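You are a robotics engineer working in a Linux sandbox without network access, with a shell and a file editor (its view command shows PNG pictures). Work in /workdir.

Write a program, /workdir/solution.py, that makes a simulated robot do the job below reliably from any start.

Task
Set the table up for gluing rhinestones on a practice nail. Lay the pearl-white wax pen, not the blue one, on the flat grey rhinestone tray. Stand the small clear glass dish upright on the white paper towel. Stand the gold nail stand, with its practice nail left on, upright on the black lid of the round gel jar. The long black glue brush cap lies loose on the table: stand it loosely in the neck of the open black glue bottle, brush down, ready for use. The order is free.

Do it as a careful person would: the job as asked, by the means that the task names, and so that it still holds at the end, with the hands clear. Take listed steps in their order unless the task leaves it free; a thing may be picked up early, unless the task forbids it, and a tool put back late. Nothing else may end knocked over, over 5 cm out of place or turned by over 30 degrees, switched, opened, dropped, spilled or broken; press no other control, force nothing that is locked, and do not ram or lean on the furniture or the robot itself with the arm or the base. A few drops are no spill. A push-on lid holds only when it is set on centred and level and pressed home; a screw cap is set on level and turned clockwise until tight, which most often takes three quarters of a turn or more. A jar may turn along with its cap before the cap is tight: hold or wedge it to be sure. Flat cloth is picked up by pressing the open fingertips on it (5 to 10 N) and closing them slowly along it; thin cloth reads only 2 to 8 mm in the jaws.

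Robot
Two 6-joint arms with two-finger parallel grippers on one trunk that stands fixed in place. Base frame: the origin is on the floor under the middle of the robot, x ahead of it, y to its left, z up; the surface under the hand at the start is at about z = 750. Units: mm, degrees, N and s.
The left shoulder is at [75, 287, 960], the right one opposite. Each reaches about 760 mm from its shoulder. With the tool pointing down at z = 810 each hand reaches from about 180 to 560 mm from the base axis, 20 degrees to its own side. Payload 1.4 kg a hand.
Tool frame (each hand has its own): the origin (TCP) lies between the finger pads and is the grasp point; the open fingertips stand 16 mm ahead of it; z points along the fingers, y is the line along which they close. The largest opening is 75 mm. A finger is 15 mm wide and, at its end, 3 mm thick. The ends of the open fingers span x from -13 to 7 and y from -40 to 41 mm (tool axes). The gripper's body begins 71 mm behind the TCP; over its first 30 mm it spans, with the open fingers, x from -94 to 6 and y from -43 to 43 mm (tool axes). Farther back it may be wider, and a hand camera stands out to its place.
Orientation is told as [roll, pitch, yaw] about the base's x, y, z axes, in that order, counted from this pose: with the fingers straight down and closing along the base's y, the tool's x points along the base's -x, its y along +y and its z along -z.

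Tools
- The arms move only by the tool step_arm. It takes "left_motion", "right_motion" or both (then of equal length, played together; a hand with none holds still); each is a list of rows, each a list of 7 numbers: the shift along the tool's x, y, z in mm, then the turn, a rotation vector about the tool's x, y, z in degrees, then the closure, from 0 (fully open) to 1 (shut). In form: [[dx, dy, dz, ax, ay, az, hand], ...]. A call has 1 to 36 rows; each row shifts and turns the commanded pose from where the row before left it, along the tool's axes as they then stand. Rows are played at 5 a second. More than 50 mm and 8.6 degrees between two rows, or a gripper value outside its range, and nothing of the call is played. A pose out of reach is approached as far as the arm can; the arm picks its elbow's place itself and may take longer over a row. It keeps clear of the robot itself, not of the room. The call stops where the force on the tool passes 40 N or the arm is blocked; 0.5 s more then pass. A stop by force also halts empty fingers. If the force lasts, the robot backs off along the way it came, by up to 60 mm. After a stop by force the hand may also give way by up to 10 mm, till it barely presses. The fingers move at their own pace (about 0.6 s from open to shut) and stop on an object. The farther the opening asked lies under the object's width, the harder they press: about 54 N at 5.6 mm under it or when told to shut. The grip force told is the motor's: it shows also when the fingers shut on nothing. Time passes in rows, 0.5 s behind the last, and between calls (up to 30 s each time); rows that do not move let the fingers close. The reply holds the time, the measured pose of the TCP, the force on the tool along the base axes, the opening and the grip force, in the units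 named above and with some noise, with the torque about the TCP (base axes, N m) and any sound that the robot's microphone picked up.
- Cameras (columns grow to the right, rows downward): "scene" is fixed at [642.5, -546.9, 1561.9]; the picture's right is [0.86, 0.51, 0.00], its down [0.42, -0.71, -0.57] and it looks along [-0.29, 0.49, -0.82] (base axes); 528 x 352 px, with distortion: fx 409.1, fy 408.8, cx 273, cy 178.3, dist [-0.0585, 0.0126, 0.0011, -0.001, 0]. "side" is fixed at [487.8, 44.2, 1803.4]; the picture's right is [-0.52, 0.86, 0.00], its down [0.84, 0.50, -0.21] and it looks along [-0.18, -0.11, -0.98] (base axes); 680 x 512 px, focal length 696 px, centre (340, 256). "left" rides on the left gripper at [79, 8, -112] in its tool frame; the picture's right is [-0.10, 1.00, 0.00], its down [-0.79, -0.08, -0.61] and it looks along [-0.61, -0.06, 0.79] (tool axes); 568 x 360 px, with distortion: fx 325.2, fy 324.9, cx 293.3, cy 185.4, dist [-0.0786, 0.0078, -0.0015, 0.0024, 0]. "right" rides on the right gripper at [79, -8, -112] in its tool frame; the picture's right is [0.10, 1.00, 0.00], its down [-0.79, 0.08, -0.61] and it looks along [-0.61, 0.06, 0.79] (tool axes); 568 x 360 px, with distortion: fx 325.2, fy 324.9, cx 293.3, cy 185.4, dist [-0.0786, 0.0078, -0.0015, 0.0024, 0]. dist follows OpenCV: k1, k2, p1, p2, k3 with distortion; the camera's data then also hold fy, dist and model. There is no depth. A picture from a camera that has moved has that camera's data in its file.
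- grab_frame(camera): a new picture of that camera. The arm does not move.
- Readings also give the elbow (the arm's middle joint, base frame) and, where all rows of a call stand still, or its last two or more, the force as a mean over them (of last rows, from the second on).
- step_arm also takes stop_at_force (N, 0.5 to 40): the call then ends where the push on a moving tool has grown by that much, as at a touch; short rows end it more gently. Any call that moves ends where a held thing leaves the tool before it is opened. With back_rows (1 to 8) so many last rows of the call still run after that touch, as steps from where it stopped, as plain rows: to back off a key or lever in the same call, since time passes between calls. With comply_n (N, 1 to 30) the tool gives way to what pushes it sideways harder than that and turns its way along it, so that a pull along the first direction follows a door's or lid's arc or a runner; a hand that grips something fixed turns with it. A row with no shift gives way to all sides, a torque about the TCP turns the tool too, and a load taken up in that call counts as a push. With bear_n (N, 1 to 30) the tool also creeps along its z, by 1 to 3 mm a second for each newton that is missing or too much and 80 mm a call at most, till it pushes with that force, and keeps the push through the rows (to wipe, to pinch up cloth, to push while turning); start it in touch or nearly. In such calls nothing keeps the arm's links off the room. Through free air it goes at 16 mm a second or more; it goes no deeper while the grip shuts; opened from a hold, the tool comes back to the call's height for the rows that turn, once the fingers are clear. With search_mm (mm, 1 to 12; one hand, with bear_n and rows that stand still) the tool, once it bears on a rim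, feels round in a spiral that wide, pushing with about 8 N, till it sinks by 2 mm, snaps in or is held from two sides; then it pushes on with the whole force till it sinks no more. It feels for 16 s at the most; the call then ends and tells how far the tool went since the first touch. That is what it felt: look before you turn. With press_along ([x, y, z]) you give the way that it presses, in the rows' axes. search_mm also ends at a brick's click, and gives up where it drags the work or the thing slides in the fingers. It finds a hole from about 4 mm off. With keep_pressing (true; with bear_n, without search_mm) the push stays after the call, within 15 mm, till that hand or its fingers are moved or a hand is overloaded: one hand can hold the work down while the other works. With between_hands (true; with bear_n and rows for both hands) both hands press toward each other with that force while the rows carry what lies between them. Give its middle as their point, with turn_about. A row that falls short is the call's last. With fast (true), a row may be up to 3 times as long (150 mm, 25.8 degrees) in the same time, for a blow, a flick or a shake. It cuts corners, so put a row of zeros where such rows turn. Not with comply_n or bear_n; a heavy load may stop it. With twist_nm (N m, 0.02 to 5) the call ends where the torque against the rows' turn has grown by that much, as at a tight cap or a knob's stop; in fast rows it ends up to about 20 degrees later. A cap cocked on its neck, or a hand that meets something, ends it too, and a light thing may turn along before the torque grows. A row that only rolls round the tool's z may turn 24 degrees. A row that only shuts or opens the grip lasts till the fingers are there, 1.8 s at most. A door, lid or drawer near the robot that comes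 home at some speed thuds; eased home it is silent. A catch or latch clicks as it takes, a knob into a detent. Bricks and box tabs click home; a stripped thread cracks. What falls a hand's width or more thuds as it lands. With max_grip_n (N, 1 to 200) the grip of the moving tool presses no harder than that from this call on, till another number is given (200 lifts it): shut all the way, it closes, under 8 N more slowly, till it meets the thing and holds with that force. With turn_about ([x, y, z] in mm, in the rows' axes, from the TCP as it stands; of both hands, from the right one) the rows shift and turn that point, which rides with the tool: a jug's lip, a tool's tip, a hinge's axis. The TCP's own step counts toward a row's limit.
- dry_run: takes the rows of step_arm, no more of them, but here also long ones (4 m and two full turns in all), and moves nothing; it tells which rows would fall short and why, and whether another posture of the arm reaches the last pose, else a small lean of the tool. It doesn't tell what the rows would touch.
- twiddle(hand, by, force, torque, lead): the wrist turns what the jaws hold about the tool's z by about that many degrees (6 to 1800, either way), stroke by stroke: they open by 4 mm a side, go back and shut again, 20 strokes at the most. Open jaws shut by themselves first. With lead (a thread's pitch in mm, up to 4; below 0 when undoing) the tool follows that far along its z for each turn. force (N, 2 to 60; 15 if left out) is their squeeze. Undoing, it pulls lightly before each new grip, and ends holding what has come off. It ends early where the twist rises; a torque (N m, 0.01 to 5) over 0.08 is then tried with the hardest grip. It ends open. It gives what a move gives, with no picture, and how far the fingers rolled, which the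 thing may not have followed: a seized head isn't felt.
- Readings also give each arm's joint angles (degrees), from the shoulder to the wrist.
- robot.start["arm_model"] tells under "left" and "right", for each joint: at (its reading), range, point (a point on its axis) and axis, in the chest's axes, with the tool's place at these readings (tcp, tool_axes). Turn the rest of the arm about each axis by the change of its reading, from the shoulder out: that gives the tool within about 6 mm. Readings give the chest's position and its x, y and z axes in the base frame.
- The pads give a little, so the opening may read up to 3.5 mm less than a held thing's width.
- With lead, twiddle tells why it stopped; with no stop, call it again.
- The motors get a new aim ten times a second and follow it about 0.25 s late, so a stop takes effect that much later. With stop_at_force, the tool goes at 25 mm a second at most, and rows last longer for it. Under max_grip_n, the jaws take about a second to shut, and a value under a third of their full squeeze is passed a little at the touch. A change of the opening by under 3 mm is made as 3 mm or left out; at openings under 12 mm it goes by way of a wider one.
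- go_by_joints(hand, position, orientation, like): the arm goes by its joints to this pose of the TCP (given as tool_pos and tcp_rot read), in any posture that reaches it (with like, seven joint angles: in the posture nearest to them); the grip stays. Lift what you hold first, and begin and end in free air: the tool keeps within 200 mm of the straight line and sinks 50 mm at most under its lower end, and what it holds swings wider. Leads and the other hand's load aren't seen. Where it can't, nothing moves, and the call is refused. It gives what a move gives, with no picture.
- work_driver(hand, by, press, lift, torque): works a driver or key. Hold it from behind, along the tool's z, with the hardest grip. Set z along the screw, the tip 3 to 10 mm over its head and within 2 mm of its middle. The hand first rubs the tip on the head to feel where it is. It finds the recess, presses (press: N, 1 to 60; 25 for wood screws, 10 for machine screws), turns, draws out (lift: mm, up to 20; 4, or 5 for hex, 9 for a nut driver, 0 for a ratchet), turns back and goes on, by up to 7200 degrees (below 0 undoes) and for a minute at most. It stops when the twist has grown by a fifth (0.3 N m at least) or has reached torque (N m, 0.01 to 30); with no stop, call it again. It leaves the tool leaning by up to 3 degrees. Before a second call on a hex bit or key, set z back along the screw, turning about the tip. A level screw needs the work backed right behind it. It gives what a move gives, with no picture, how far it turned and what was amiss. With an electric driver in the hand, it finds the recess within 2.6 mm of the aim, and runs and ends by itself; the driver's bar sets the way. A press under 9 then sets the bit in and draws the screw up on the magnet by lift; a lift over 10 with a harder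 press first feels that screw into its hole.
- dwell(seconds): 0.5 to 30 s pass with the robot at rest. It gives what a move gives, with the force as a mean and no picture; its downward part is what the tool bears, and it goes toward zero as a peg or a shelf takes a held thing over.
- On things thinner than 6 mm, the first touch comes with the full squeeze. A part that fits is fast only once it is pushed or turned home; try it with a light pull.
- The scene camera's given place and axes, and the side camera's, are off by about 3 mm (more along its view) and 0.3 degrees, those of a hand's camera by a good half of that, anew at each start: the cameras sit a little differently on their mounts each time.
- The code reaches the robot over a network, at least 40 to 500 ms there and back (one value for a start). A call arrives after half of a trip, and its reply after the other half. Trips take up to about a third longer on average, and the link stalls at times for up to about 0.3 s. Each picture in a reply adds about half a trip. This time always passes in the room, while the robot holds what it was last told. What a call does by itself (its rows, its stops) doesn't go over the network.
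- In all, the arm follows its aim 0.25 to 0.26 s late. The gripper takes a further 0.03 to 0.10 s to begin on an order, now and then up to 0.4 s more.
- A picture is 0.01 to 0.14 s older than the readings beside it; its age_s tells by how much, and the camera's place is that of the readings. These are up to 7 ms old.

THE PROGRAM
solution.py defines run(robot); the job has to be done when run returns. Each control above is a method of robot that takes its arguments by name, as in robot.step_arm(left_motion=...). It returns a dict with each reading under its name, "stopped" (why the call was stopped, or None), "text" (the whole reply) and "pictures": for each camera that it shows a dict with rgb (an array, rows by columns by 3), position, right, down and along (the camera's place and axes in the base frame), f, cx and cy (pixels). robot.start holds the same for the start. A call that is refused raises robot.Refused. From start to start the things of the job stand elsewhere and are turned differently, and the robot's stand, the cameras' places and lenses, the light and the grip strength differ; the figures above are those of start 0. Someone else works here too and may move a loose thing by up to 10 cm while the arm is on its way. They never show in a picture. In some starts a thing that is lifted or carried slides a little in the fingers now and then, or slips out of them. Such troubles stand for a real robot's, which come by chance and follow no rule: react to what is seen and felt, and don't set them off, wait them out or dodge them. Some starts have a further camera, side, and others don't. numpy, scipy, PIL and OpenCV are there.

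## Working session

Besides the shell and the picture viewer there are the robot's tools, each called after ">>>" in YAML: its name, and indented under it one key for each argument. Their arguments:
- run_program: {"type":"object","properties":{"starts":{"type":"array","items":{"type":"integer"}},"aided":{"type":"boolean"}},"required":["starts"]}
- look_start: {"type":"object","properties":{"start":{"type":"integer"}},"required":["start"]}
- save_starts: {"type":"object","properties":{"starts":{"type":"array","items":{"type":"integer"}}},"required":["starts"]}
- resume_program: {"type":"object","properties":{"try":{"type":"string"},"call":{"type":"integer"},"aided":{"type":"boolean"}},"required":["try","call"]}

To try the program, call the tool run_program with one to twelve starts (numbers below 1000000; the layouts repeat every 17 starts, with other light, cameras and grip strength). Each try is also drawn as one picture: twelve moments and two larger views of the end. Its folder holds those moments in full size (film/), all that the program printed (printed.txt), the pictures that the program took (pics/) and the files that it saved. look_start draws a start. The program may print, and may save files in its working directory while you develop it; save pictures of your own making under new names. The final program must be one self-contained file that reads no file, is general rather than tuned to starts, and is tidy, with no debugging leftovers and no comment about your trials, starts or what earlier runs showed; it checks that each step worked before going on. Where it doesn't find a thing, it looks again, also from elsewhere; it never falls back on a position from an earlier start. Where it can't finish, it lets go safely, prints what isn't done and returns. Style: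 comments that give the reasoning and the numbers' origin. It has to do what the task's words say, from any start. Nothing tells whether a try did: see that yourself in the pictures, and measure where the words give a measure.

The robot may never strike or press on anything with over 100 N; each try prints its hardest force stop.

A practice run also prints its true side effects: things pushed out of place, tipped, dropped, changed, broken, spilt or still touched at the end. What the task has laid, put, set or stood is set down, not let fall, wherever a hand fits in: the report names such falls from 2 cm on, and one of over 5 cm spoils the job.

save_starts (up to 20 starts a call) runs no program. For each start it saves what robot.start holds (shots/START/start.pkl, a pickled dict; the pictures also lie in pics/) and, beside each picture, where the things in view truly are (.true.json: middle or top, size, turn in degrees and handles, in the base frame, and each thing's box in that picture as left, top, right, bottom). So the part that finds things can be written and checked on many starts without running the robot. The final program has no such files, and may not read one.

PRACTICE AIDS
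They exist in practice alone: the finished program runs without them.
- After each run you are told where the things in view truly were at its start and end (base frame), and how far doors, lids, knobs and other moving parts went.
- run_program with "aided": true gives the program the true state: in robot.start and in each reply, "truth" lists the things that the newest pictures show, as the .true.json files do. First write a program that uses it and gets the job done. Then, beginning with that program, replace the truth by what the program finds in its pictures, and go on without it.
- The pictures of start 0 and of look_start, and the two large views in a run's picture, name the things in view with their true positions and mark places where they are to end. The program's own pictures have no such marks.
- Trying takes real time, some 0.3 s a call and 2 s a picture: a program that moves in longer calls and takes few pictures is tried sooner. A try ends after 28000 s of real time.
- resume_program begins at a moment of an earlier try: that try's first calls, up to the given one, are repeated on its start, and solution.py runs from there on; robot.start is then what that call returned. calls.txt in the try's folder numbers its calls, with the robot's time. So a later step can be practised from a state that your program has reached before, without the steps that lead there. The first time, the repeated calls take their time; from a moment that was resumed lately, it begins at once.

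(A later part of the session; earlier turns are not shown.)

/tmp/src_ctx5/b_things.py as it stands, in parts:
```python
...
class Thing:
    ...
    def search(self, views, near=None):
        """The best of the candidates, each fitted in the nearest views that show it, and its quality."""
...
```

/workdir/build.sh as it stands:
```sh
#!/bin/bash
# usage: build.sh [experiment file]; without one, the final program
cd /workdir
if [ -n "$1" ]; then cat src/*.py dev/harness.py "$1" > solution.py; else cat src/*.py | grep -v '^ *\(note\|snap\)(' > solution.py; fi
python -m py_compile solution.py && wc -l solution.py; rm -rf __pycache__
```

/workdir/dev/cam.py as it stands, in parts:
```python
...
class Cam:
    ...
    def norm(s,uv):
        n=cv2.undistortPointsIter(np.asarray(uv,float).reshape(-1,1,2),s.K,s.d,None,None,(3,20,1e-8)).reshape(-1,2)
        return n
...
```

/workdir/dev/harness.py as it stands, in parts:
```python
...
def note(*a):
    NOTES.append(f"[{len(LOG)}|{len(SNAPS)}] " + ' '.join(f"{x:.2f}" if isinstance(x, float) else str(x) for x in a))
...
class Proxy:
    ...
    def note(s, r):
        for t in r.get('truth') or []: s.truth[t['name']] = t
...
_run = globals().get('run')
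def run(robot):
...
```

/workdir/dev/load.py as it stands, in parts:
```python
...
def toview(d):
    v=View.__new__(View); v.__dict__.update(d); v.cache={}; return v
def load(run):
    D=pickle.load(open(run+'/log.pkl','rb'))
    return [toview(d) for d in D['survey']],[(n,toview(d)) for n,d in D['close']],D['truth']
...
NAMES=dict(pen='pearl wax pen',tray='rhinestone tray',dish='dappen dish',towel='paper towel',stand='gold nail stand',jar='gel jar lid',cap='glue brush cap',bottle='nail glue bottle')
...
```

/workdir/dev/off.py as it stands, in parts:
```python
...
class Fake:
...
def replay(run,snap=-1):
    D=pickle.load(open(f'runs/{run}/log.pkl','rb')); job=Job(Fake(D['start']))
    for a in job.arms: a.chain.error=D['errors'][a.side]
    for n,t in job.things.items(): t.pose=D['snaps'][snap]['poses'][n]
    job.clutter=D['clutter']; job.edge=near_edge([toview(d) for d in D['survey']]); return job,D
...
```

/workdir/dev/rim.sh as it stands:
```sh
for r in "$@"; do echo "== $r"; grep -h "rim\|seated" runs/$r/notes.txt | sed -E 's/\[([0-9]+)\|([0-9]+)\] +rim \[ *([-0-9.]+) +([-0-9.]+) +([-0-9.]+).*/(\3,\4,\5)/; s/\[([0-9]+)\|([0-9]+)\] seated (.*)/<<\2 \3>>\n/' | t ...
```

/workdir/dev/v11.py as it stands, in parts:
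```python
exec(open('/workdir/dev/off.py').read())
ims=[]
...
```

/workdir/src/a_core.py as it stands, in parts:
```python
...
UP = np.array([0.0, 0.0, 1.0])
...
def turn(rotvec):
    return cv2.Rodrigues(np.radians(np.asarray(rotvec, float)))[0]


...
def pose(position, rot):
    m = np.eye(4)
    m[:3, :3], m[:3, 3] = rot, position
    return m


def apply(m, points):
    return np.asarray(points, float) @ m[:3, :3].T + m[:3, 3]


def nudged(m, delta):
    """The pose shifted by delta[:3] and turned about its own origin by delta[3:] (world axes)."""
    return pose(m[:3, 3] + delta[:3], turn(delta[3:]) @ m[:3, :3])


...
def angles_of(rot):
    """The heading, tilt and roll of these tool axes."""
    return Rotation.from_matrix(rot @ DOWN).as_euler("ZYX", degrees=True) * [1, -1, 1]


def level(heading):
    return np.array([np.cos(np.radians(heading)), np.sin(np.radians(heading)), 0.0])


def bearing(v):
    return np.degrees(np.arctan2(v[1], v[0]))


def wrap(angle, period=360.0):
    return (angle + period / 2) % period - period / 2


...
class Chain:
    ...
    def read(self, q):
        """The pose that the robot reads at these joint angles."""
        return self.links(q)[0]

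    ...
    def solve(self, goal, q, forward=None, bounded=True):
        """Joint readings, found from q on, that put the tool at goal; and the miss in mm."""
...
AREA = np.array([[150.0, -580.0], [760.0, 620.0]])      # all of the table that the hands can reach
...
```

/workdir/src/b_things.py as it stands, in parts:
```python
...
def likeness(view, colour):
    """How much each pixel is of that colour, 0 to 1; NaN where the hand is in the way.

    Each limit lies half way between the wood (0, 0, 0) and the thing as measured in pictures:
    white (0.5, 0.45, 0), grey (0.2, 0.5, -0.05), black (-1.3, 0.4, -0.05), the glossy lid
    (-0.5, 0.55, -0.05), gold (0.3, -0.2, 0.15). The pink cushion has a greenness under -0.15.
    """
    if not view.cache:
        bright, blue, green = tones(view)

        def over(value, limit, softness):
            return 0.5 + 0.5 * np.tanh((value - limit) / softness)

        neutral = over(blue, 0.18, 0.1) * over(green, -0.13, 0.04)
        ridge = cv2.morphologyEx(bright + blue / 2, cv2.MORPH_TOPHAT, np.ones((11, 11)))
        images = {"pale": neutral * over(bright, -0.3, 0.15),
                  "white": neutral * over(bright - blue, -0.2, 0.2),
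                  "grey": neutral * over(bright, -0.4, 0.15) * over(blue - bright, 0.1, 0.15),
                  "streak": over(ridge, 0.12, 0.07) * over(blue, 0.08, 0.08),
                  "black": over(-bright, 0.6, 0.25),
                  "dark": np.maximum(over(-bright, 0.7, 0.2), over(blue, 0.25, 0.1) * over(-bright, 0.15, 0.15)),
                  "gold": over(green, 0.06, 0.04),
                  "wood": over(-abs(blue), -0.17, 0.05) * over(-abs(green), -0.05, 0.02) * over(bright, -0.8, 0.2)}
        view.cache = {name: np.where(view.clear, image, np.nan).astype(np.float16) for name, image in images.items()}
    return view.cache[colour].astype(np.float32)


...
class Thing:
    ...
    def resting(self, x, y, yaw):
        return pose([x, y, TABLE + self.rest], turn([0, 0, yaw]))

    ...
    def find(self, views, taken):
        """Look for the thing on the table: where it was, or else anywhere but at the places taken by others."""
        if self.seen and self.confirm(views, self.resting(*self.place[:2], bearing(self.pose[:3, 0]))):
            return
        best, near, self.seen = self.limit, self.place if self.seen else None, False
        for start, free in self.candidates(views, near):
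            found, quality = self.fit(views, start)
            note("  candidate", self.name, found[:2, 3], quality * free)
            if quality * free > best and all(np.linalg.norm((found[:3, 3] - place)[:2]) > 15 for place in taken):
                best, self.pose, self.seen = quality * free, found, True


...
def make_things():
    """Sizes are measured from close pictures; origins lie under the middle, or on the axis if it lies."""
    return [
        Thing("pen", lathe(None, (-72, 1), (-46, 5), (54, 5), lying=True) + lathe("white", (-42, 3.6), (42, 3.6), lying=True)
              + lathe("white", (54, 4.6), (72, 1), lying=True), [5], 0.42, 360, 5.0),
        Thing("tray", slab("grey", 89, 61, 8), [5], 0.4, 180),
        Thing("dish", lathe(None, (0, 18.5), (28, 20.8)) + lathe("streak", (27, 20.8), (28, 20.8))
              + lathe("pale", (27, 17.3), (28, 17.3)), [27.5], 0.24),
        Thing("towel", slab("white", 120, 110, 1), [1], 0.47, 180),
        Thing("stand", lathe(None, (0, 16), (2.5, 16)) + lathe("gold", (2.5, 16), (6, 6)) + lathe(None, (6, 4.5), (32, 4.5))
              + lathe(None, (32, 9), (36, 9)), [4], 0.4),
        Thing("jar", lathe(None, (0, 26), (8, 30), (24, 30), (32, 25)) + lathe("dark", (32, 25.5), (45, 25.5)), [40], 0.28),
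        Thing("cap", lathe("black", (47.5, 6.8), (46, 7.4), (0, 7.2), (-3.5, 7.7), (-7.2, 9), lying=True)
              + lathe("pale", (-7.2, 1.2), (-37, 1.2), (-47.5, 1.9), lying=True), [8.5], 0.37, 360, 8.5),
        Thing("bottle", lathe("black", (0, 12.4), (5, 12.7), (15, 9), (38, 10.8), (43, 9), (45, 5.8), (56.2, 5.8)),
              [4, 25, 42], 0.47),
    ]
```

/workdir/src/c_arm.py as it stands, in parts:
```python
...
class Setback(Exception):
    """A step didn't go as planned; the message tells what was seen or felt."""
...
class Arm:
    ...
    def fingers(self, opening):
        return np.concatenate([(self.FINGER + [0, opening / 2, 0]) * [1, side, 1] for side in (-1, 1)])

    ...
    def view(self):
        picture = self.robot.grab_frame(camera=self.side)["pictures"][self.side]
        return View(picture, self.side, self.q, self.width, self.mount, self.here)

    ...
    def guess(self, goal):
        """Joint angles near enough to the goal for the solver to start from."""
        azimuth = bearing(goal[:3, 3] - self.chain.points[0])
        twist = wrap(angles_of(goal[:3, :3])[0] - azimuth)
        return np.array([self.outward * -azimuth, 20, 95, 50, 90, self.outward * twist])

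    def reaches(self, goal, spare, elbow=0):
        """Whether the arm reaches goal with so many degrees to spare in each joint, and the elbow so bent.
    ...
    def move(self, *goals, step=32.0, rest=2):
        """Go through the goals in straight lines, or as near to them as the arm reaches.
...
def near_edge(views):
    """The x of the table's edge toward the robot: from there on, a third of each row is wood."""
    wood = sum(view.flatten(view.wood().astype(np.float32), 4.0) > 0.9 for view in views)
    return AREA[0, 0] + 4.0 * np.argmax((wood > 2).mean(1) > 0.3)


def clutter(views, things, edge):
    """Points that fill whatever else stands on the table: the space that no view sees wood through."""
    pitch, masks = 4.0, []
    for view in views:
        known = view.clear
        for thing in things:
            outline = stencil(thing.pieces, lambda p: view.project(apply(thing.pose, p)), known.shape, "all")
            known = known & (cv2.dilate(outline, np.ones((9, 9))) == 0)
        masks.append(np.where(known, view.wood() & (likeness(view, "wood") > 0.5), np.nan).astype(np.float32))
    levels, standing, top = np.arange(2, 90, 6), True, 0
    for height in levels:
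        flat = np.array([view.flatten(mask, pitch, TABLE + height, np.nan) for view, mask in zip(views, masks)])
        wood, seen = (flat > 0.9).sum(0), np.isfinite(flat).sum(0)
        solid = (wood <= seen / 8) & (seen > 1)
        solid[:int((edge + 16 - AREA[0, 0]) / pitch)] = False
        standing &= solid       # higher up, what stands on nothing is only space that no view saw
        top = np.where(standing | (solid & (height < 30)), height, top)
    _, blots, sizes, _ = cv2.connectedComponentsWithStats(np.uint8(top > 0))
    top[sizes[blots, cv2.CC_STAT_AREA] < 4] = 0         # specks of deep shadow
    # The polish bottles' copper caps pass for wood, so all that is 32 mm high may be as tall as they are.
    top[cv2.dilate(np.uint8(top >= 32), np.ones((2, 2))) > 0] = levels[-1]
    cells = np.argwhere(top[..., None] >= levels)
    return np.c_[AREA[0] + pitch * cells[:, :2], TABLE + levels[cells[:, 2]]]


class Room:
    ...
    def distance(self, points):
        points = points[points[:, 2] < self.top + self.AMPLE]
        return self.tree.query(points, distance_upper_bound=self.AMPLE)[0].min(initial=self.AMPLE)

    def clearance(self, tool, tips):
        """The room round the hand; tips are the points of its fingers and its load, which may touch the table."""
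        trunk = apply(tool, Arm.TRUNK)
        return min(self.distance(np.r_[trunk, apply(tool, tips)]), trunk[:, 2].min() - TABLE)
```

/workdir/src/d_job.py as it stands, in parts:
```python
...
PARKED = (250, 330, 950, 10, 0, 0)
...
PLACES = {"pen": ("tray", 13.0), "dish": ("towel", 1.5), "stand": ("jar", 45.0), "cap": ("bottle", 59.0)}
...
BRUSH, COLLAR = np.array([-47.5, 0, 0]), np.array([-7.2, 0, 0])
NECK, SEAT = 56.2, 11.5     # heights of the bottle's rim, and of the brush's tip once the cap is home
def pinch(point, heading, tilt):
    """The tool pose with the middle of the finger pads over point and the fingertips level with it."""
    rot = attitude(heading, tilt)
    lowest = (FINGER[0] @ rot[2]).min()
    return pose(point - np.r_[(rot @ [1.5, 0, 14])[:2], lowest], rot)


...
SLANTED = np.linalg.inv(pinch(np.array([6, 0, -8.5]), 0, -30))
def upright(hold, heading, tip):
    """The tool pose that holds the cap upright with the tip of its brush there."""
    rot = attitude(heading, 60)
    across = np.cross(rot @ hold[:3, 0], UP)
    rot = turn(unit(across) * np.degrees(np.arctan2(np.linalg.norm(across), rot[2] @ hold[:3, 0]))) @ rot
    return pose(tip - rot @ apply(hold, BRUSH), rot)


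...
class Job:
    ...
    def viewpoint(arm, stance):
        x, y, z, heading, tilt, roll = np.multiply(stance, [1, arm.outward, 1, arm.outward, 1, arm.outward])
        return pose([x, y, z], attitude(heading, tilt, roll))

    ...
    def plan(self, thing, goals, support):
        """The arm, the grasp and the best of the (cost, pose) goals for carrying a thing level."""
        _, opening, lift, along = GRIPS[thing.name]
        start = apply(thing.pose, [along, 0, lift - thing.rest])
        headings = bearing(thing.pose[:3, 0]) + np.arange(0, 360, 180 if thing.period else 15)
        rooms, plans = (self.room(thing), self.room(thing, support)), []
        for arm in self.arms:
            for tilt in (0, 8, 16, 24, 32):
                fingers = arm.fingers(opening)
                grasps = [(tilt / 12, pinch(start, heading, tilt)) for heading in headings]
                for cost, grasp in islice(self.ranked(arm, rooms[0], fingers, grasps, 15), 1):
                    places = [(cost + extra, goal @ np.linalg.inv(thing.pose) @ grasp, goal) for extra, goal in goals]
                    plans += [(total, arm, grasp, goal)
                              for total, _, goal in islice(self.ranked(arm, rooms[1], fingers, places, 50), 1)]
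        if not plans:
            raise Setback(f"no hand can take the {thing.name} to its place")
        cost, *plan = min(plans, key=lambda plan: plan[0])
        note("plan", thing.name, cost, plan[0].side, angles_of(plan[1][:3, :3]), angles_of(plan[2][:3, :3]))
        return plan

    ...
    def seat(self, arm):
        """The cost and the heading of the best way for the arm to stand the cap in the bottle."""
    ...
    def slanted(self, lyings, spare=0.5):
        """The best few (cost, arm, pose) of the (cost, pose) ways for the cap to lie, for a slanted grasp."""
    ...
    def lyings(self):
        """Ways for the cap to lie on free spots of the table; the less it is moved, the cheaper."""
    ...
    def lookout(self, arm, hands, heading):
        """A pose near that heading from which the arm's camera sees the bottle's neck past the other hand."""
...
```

View /workdir/v/a.png

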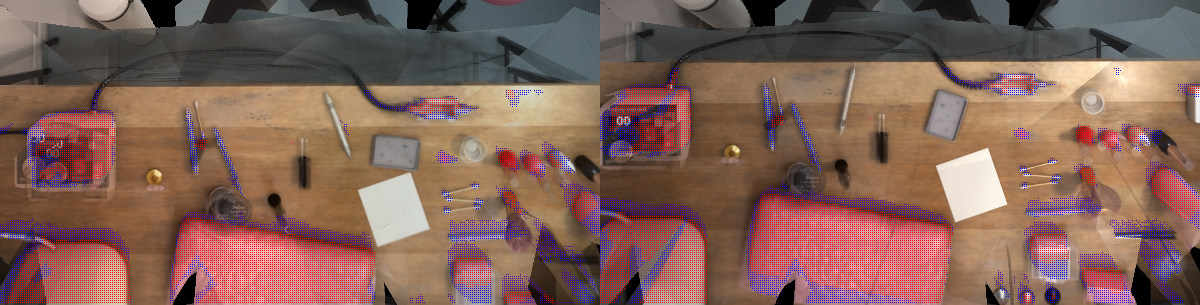

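```bash
cd /workdir && python - <<'E'
p='/workdir/src/b_things.py'; s=open(p).read()
s=s.replace('''        ridge = cv2''','''        glare = over(view.rgb[..., 1].astype(np.float32), 238, 6)      # clipped, so brighter than it reads
        ridge = cv2''')
s=s.replace('''"white": neutral * over(bright - blue, -0.2, 0.2),''','''"white": neutral * np.maximum(over(bright - blue, -0.2, 0.2), glare),''')
s=s.replace('''over(blue - bright, 0.1, 0.15),''','''over(blue - bright, 0.1, 0.15) * (1 - glare),''')
s=s.replace("[5], 0.42, 360","[5], 0.38, 360").replace("[1], 0.47, 180","[1], 0.32, 180").replace("[4], 0.4)","[4], 0.35)").replace("[40], 0.28)","[40], 0.29)").replace("[8.5], 0.37,","[8.5], 0.35,").replace("[4, 25, 42], 0.47)","[4, 25, 42], 0.55)")
s=s.replace("place)[:2]) > 15 for","place)[:2]) > 18 for")
open(p,'w').write(s)
p='/workdir/src/c_arm.py'; s=open(p).read()
old=s[s.index("    _, blots, sizes, _ = cv2"):s.index("    # The polish bottles'")]
s=s.replace(old,'''    # Specks, and blots that only hug one of the things, are deep shadows.
    count, blots = cv2.connectedComponents(np.uint8(top > 0))
    outlines = cKDTree(np.concatenate([apply(thing.pose, thing.skin)[:, :2] for thing in things] + [[[0, 0]]]))
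    apart = outlines.query(AREA[0] + pitch * np.dstack(np.indices(top.shape)))[0] > 14
    top[np.bincount(blots[apart], minlength=count)[blots] < 4] = 0
''')
open(p,'w').write(s)
E
cat > dev/t_find.py <<'E'
exec(open('/workdir/dev/off.py').read())
import io,contextlib,re
from multiprocessing import Pool
def one(run):
  with contextlib.redirect_stdout(io.StringIO()) as f:
    D=pickle.load(open(f'{run}/log.pkl','rb')); V=[toview(d) for d in D['survey']]
    T={t.name:t for t in make_things()}; tr={t['name']:t for t in D['start']['truth']}
    for n in sys.argv[1].split(','): T[n].find(V,[])
  out=run[-6:]+' '
  for n in sys.argv[1].split(','):
    q=sorted(((float(l.split()[-1]),np.array(re.findall(r'[-0-9.]+',l)[:2],float)) for l in f.getvalue().splitlines() if f'candidate {n}' in l),key=lambda x:-x[0])
    c=tr.get(NAMES[n],{}).get('centre')
    out+=f"{n} {q[0][0]:.2f}/{max([x for x,p in q if np.linalg.norm(p-q[0][1])>50]+[0]):.2f} e{np.linalg.norm(q[0][1]-c[:2]) if c else -1:.0f} "
  return out
with Pool(2) as p: print('\n'.join(p.imap(one,sum([sorted(glob.glob(g)) for g in sys.argv[2:]],[]))))
E
python dev/t_find.py pen,tray,towel 'runs/017_start*' 'runs/016_start3[58]' | paste - -; python - <<'E'
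import pickle,glob,numpy as np
N=dict(pen='pearl wax pen',tray='rhinestone tray',dish='dappen dish',towel='paper towel',stand='gold nail stand',jar='gel jar lid',cap='glue brush cap',bottle='nail glue bottle')
for r in sorted(glob.glob('/workdir/runs/01[67]_start*')):
    D=pickle.load(open(r+'/log.pkl','rb')); tr={t['name']:t['centre'] for t in D['start']['truth']}
    P=D['snaps'][0]['poses']; print(r[-2:],round(max(np.linalg.norm(P[n][:2,3]-tr[m][:2]) for n,m in N.items() if m in tr and P[n] is not None)),end=' | ')
E
```

```text
tart40 pen 0.62/0.24 e4 tray 0.76/0.21 e4 towel 0.76/0.26 e5 	tart41 pen 0.72/0.22 e4 tray 0.77/0.20 e4 towel 0.76/0.24 e5 
tart42 pen 0.65/0.30 e2 tray 0.76/0.24 e1 towel 0.75/0.29 e4 	tart43 pen 0.63/0.25 e2 tray 0.69/0.16 e1 towel 0.73/0.30 e3 
tart44 pen 0.68/0.18 e5 tray 0.75/0.21 e4 towel 0.81/0.24 e2 	tart45 pen 0.54/0.19 e9 tray 0.70/0.21 e8 towel 0.67/0.00 e5 
tart46 pen 0.68/0.18 e2 tray 0.75/0.22 e3 towel 0.78/0.26 e6 	tart47 pen 0.67/0.31 e8 tray 0.77/0.22 e6 towel 0.75/0.24 e6 
tart48 pen 0.62/0.29 e6 tray 0.73/0.22 e6 towel 0.68/0.23 e5 	tart49 pen 0.65/0.13 e3 tray 0.73/0.23 e3 towel 0.62/0.09 e5 
tart50 pen 0.70/0.24 e4 tray 0.75/0.21 e2 towel 0.75/0.24 e2 	tart55 pen 0.59/0.26 e1 tray 0.74/0.25 e0 towel 0.69/0.31 e3 
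tart35 pen 0.55/0.20 e4 tray 0.77/0.24 e3 towel 0.80/0.32 e6 	tart38 pen 0.63/0.22 e3 tray 0.77/0.24 e1 towel 0.77/0.29 e2 
34 9 | 35 6 | 36 3 | 37 9 | 38 5 | 39 5 | 40 5 | 41 5 | 42 4 | 43 4 | 44 5 | 45 9 | 46 6 | 47 8 | 48 6 | 49 5 | 50 4 | 55 5 | 
```

```bash
cd /workdir && sed -i 's/\[1\], 0.32, 180/[1], 0.42, 180/' src/b_things.py && cat > dev/t_moved.py <<'E'
exec(open('/workdir/dev/off.py').read())
import io,contextlib,re
from multiprocessing import Pool
def setup(run):
    D=pickle.load(open(f'{run}/log.pkl','rb')); job=Job(Fake(D['start'])); V=[toview(d) for d in D['survey']]
    for a in job.arms: a.chain.error=D['errors'][a.side]; a.q=a.chain.solve(job.viewpoint(a,PARKED),a.guess(job.viewpoint(a,PARKED)))[0]
    for n,t in job.things.items(): t.pose=D['snaps'][0]['poses'][n]; t.seen=True
    job.edge=near_edge(V); job.clutter=clutter(V,job.things.values(),job.edge); return job
def feasible(job,name):
    T=job.things; t,s=T[name],T[PLACES[name][0]]
    if name!='cap':
        goals=[((wrap(yaw,180)/20)**2 if t.period else 0,s.pose@pose(PLACES[name][1]*UP,turn([0,0,yaw]))) for yaw in range(0,360,15)]
        job.plan(t,goals,s); return
    o=job.slanted([(0,t.pose)])
    if not o:
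        l=job.slanted(job.lyings(),4)
        if not l: raise Setback('no lying')
        t.pose=job.plan(t,[(c,m) for c,_,m in l],None)[2]; o=job.slanted([(0,t.pose)])
    c,arm,_=o[0]; heading=job.seat(arm)[1]
    hands=[apply(upright(SLANTED,heading,s.place+h*UP),np.r_[Arm.TRUNK,arm.fingers(18)]) for h in (SEAT,35,NECK+8)]
    job.lookout(arm.other,hands,heading+110*arm.outward)
def one(run):
    job=setup(run); T=job.things; rng=np.random.default_rng(int(run[-2:])); P={n:t.pose for n,t in T.items()}; out=[]
    for name in PLACES:
      for mv in (name,PLACES[name][0]):
        for k in range(2):
            for n in T: T[n].pose=P[n]
            room=job.room(T[mv])
            for _ in range(300):
                d=rng.uniform(35,100)*level(rng.uniform(0,360)); m=nudged(P[mv],np.r_[d,0,0,rng.uniform(-30,30)]); pts=apply(m,T[mv].skin)
                if room.distance(pts)>8 and pts[:,0].min()>job.edge+10: break
            else: continue
            T[mv].pose=m
            if len(sys.argv)>1 and mv not in sys.argv[1]: continue
            try:
                with contextlib.redirect_stdout(io.StringIO()): feasible(job,name)
                out.append((mv,None))
            except Setback as e: out.append((mv,f"{run[-2:]} {mv} {m[:2,3].round()} clear {room.distance(pts):.0f}: {e}"))
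    return out
if __name__=='__main__':
  with Pool(2) as p: R=sum(p.map(one,sorted(glob.glob('runs/016_start*'))+sorted(glob.glob('runs/017_start[4]*'))+['runs/017_start50']),[])
  for n in NAMES: print(n,sum(1 for m,e in R if m==n and e is None),'/',sum(1 for m,e in R if m==n),end='; ')
  print(); print('\n'.join(e for m,e in R if e))
E
time python dev/t_moved.py 2>&1 | tail -40
```

```text
Still running in the background as job /tmp/bash_jobs.1000/e9e883aa6d21 (pid 7081).
```

```bash
cd /workdir && cat > dev/e10.py <<'E'
import os, re
def experiment(robot, keep):
    num = re.search(r'start(\d+)', os.getcwd())
    seed = int(num.group(1)) if num else int(abs(robot.start['left_tool_pos'][0] * 1000 + robot.start['left_ft_force'][0] * 77 + robot.start['pictures']['left']['rgb'].sum()))
    rng = np.random.default_rng(seed)
    kinds = ['thing', 'support', 'slip']
    faults = {n: kinds[(seed + i) % 3] for i, n in enumerate(PLACES)}
    capslip = ['lying', 'upright', 'neck'][seed // 3 % 3]
    print('seed', seed, faults, capslip)
    armed = {}
    do, go, passrim = Job.do, Job.go, Job.pass_rim
    def drop(arm):
        note('INJECT drop', arm.load.name, (arm.here @ arm.hold)[:3, 3])
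        c = 1 - min(arm.width + 14, 75) / 75
        robot.step_arm(**{arm.side + '_motion': [[0, 0, 0, 0, 0, 0, c]] * 6})
    def new_do(s, name):
        kind = faults.pop(name, None)
        if kind == 'slip': armed[name] = capslip if name == 'cap' else 'lying'
        elif kind:
            t = s.things[name if kind == 'thing' else PLACES[name][0]]; room = s.room(t)
            for _ in range(300):
                m = nudged(t.pose, np.r_[rng.uniform(40, 90) * level(rng.uniform(0, 360)), 0, 0, rng.uniform(-20, 20)]); p = apply(m, t.skin)
                if room.distance(p) > 15 and p[:, 0].min() > s.edge + 20: break
            note('INJECT belief', t.name, t.place, m[:3, 3]); t.pose = m
        return do(s, name)
    def new_go(s, arm, goal):
        if arm.load and arm.load.name in armed:
            up = abs((goal @ arm.hold)[2, 0]) > 0.9
            if armed[arm.load.name] == ('upright' if up else 'lying'):
                armed.pop(arm.load.name); move = arm.move; f = rng.uniform(0.2, 0.8)
                def m2(*goals, **kw):
                    if len(goals) > 1:
                        k = max(1, int(len(goals) * f)); del arm.move; move(*goals[:k], **kw); drop(arm); goals = goals[k:] or goals[-1:]
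                    return move(*goals, **kw)
                arm.move = m2
        return go(s, arm, goal)
    def new_rim(s, arm, heading, point, play):
        if point is COLLAR and armed.get('cap') == 'neck': armed.pop('cap'); drop(arm)
        return passrim(s, arm, heading, point, play)
    Job.do, Job.go, Job.pass_rim = new_do, new_go, new_rim
    _run(robot)
E
```

```text
(no output)
```

```bash
cat /tmp/bash_jobs.1000/e9e883aa6d21/stdout | sed 's/\.00//g' | cut -c1-130; cd /workdir && ./build.sh dev/e10.py
```

```text
pen 33 / 34; tray 34 / 34; dish 34 / 34; towel 34 / 34; stand 34 / 34; jar 34 / 34; cap 32 / 34; bottle 33 / 34; 
45 bottle [ 482 -102] clear 20: no hand can take the cap to its place
46 pen [ 470   74] clear 10: no hand can take the pen to its place
48 cap [457 -98] clear 16: no hand can take the cap to its place
50 cap [ 454   13] clear 13: no hand can take the cap to its place
1523 solution.py
```

```bash
cd /workdir && python - <<'E'
p='/workdir/src/d_job.py'; s=open(p).read()
s=s.replace('''        start = apply(thing.pose, [along, 0, lift - thing.rest])
''','''        # A long thing may also be taken off its best place, where something else is in the way there.
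        points = [(abs(off) / 6, apply(thing.pose, [along + off, 0, lift - thing.rest]))
                  for off in ((0, -12, 12, 24) if thing.period else (0,))]
''')
s=s.replace("grasps = [(tilt / 12, pinch(start, heading, tilt)) for heading in headings]","grasps = [(cost + tilt / 12, pinch(point, heading, tilt)) for cost, point in points for heading in headings]")
s=s.replace("for tilt in (0, 8, 16, 24, 32):","for tilt in (0, 8, 16, 24, 32, -12):").replace("cost + tilt / 12,","cost + abs(tilt) / 12,")
open(p,'w').write(s)
E
cat > dev/t_moved2.py <<'E'
src=open('/workdir/dev/t_moved.py').read().split("if __name__=='__main__':\n  with")[0].replace("if len(sys.argv)>1 and mv not in sys.argv[1]: continue","if mv!=WANT[run[-2:]]: continue").replace("with contextlib.redirect_stdout(io.StringIO()): feasible","feasible")
exec(src)
WANT={'45':'bottle','46':'pen','48':'cap','50':'cap'}
for k in WANT: print([e for m,e in one('runs/017_start'+k)])
E
python dev/t_moved2.py | grep -v lookout | sed 's/\.00//g' | cut -c1-130
```

```text
    plan cap 4.77 right [-1.27 16  0] [140  -0 180]
[None, '45 bottle [ 482 -102] clear 20: no hand can take the cap to its place']
    plan pen 4.47 left [-49.67  16   0] [ -94.88   -0 -180]
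    plan pen 6.62 left [-10.94  -0   0] [ -94.88   -0 -180]
[None, None]
    plan cap 2.78 right [-30.36  -0   0] [-130   -0 -180]
    plan cap 11.35 right [-4.90 32 -0] [-130   -0 -180]
[None, None]
    plan cap 6.95 right [-3.44 24  0] [-130   -0 -180]
    plan cap 18.26 right [ 10.24  24   0] [-120   -0 -180]
[None, None]
```

```bash
cd /workdir && cat > dev/t_moved3.py <<'E'
exec(open('/workdir/dev/t_moved.py').read().split("if __name__=='__main__':\n  with")[0])
job=setup('runs/017_start45'); T=job.things; cap=T['cap']; T['bottle'].pose=T['bottle'].resting(482,-102,0); print(cap.place,bearing(cap.pose[:3,0]))
l=job.slanted(job.lyings(),4); print([(round(c,1),a.side[0],*m[:2,3].round().tolist(),round(bearing(m[:3,0]))) for c,a,m in l])
room=job.room(cap)
for arm in job.arms:
  for h in (0,180):
    for tilt in (-12,0,16,32):
        g=pinch(apply(cap.pose,[30,0,-8.5]),bearing(cap.pose[:3,0])+h,tilt)
        print(arm.side[0],h,tilt,round(wrap(angles_of(g[:3,:3])[0]-bearing(g[:3,3]-arm.chain.points[0]))),round(room.clearance(g,arm.fingers(36))),arm.reaches(g,.5,55),end=' | ')
    print()
E
python dev/t_moved3.py | sed 's/np.float64//g'
```

```text
[467.19 -63.01 758.50] -1.27427987928018
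[((3.0), 'r', 369.0, -175.0, 90), ((3.0), 'r', 369.0, -125.0, 100), ((3.0), 'r', 369.0, -200.0, 80), ((3.3), 'r', 369.0, -200.0, 90), ((3.3), 'r', 369.0, -125.0, 110), ((3.3), 'r', 394.0, -150.0, 100), ((4.7), 'l', 394.0, 50.0, 50), ((5.1), 'l', 394.0, 50.0, 60), ((6.6), 'l', 394.0, 50.0, 70), ((6.7), 'l', 369.0, 50.0, 50), ((7.5), 'l', 394.0, 75.0, -120), ((7.5), 'l', 369.0, 50.0, -140)]
l 0 -12 38 6 False | l 0 0 38 2 False | l 0 16 39 0 False | l 0 32 39 0 False | 
l 180 -12 -141 1 False | l 180 0 -141 0 False | l 180 16 -142 0 False | l 180 32 -142 1 False | 
r 0 -12 -29 6 False | r 0 0 -30 2 False | r 0 16 -30 0 True | r 0 32 -30 0 True | 
r 180 -12 150 1 False | r 180 0 150 0 False | r 180 16 150 0 False | r 180 32 151 1 False | 
```

```bash
cd /workdir && ./build.sh dev/e10.py && rm -rf /tmp/src_ctx6 && cp -r src /tmp/src_ctx6
```

```text
1525 solution.py
```

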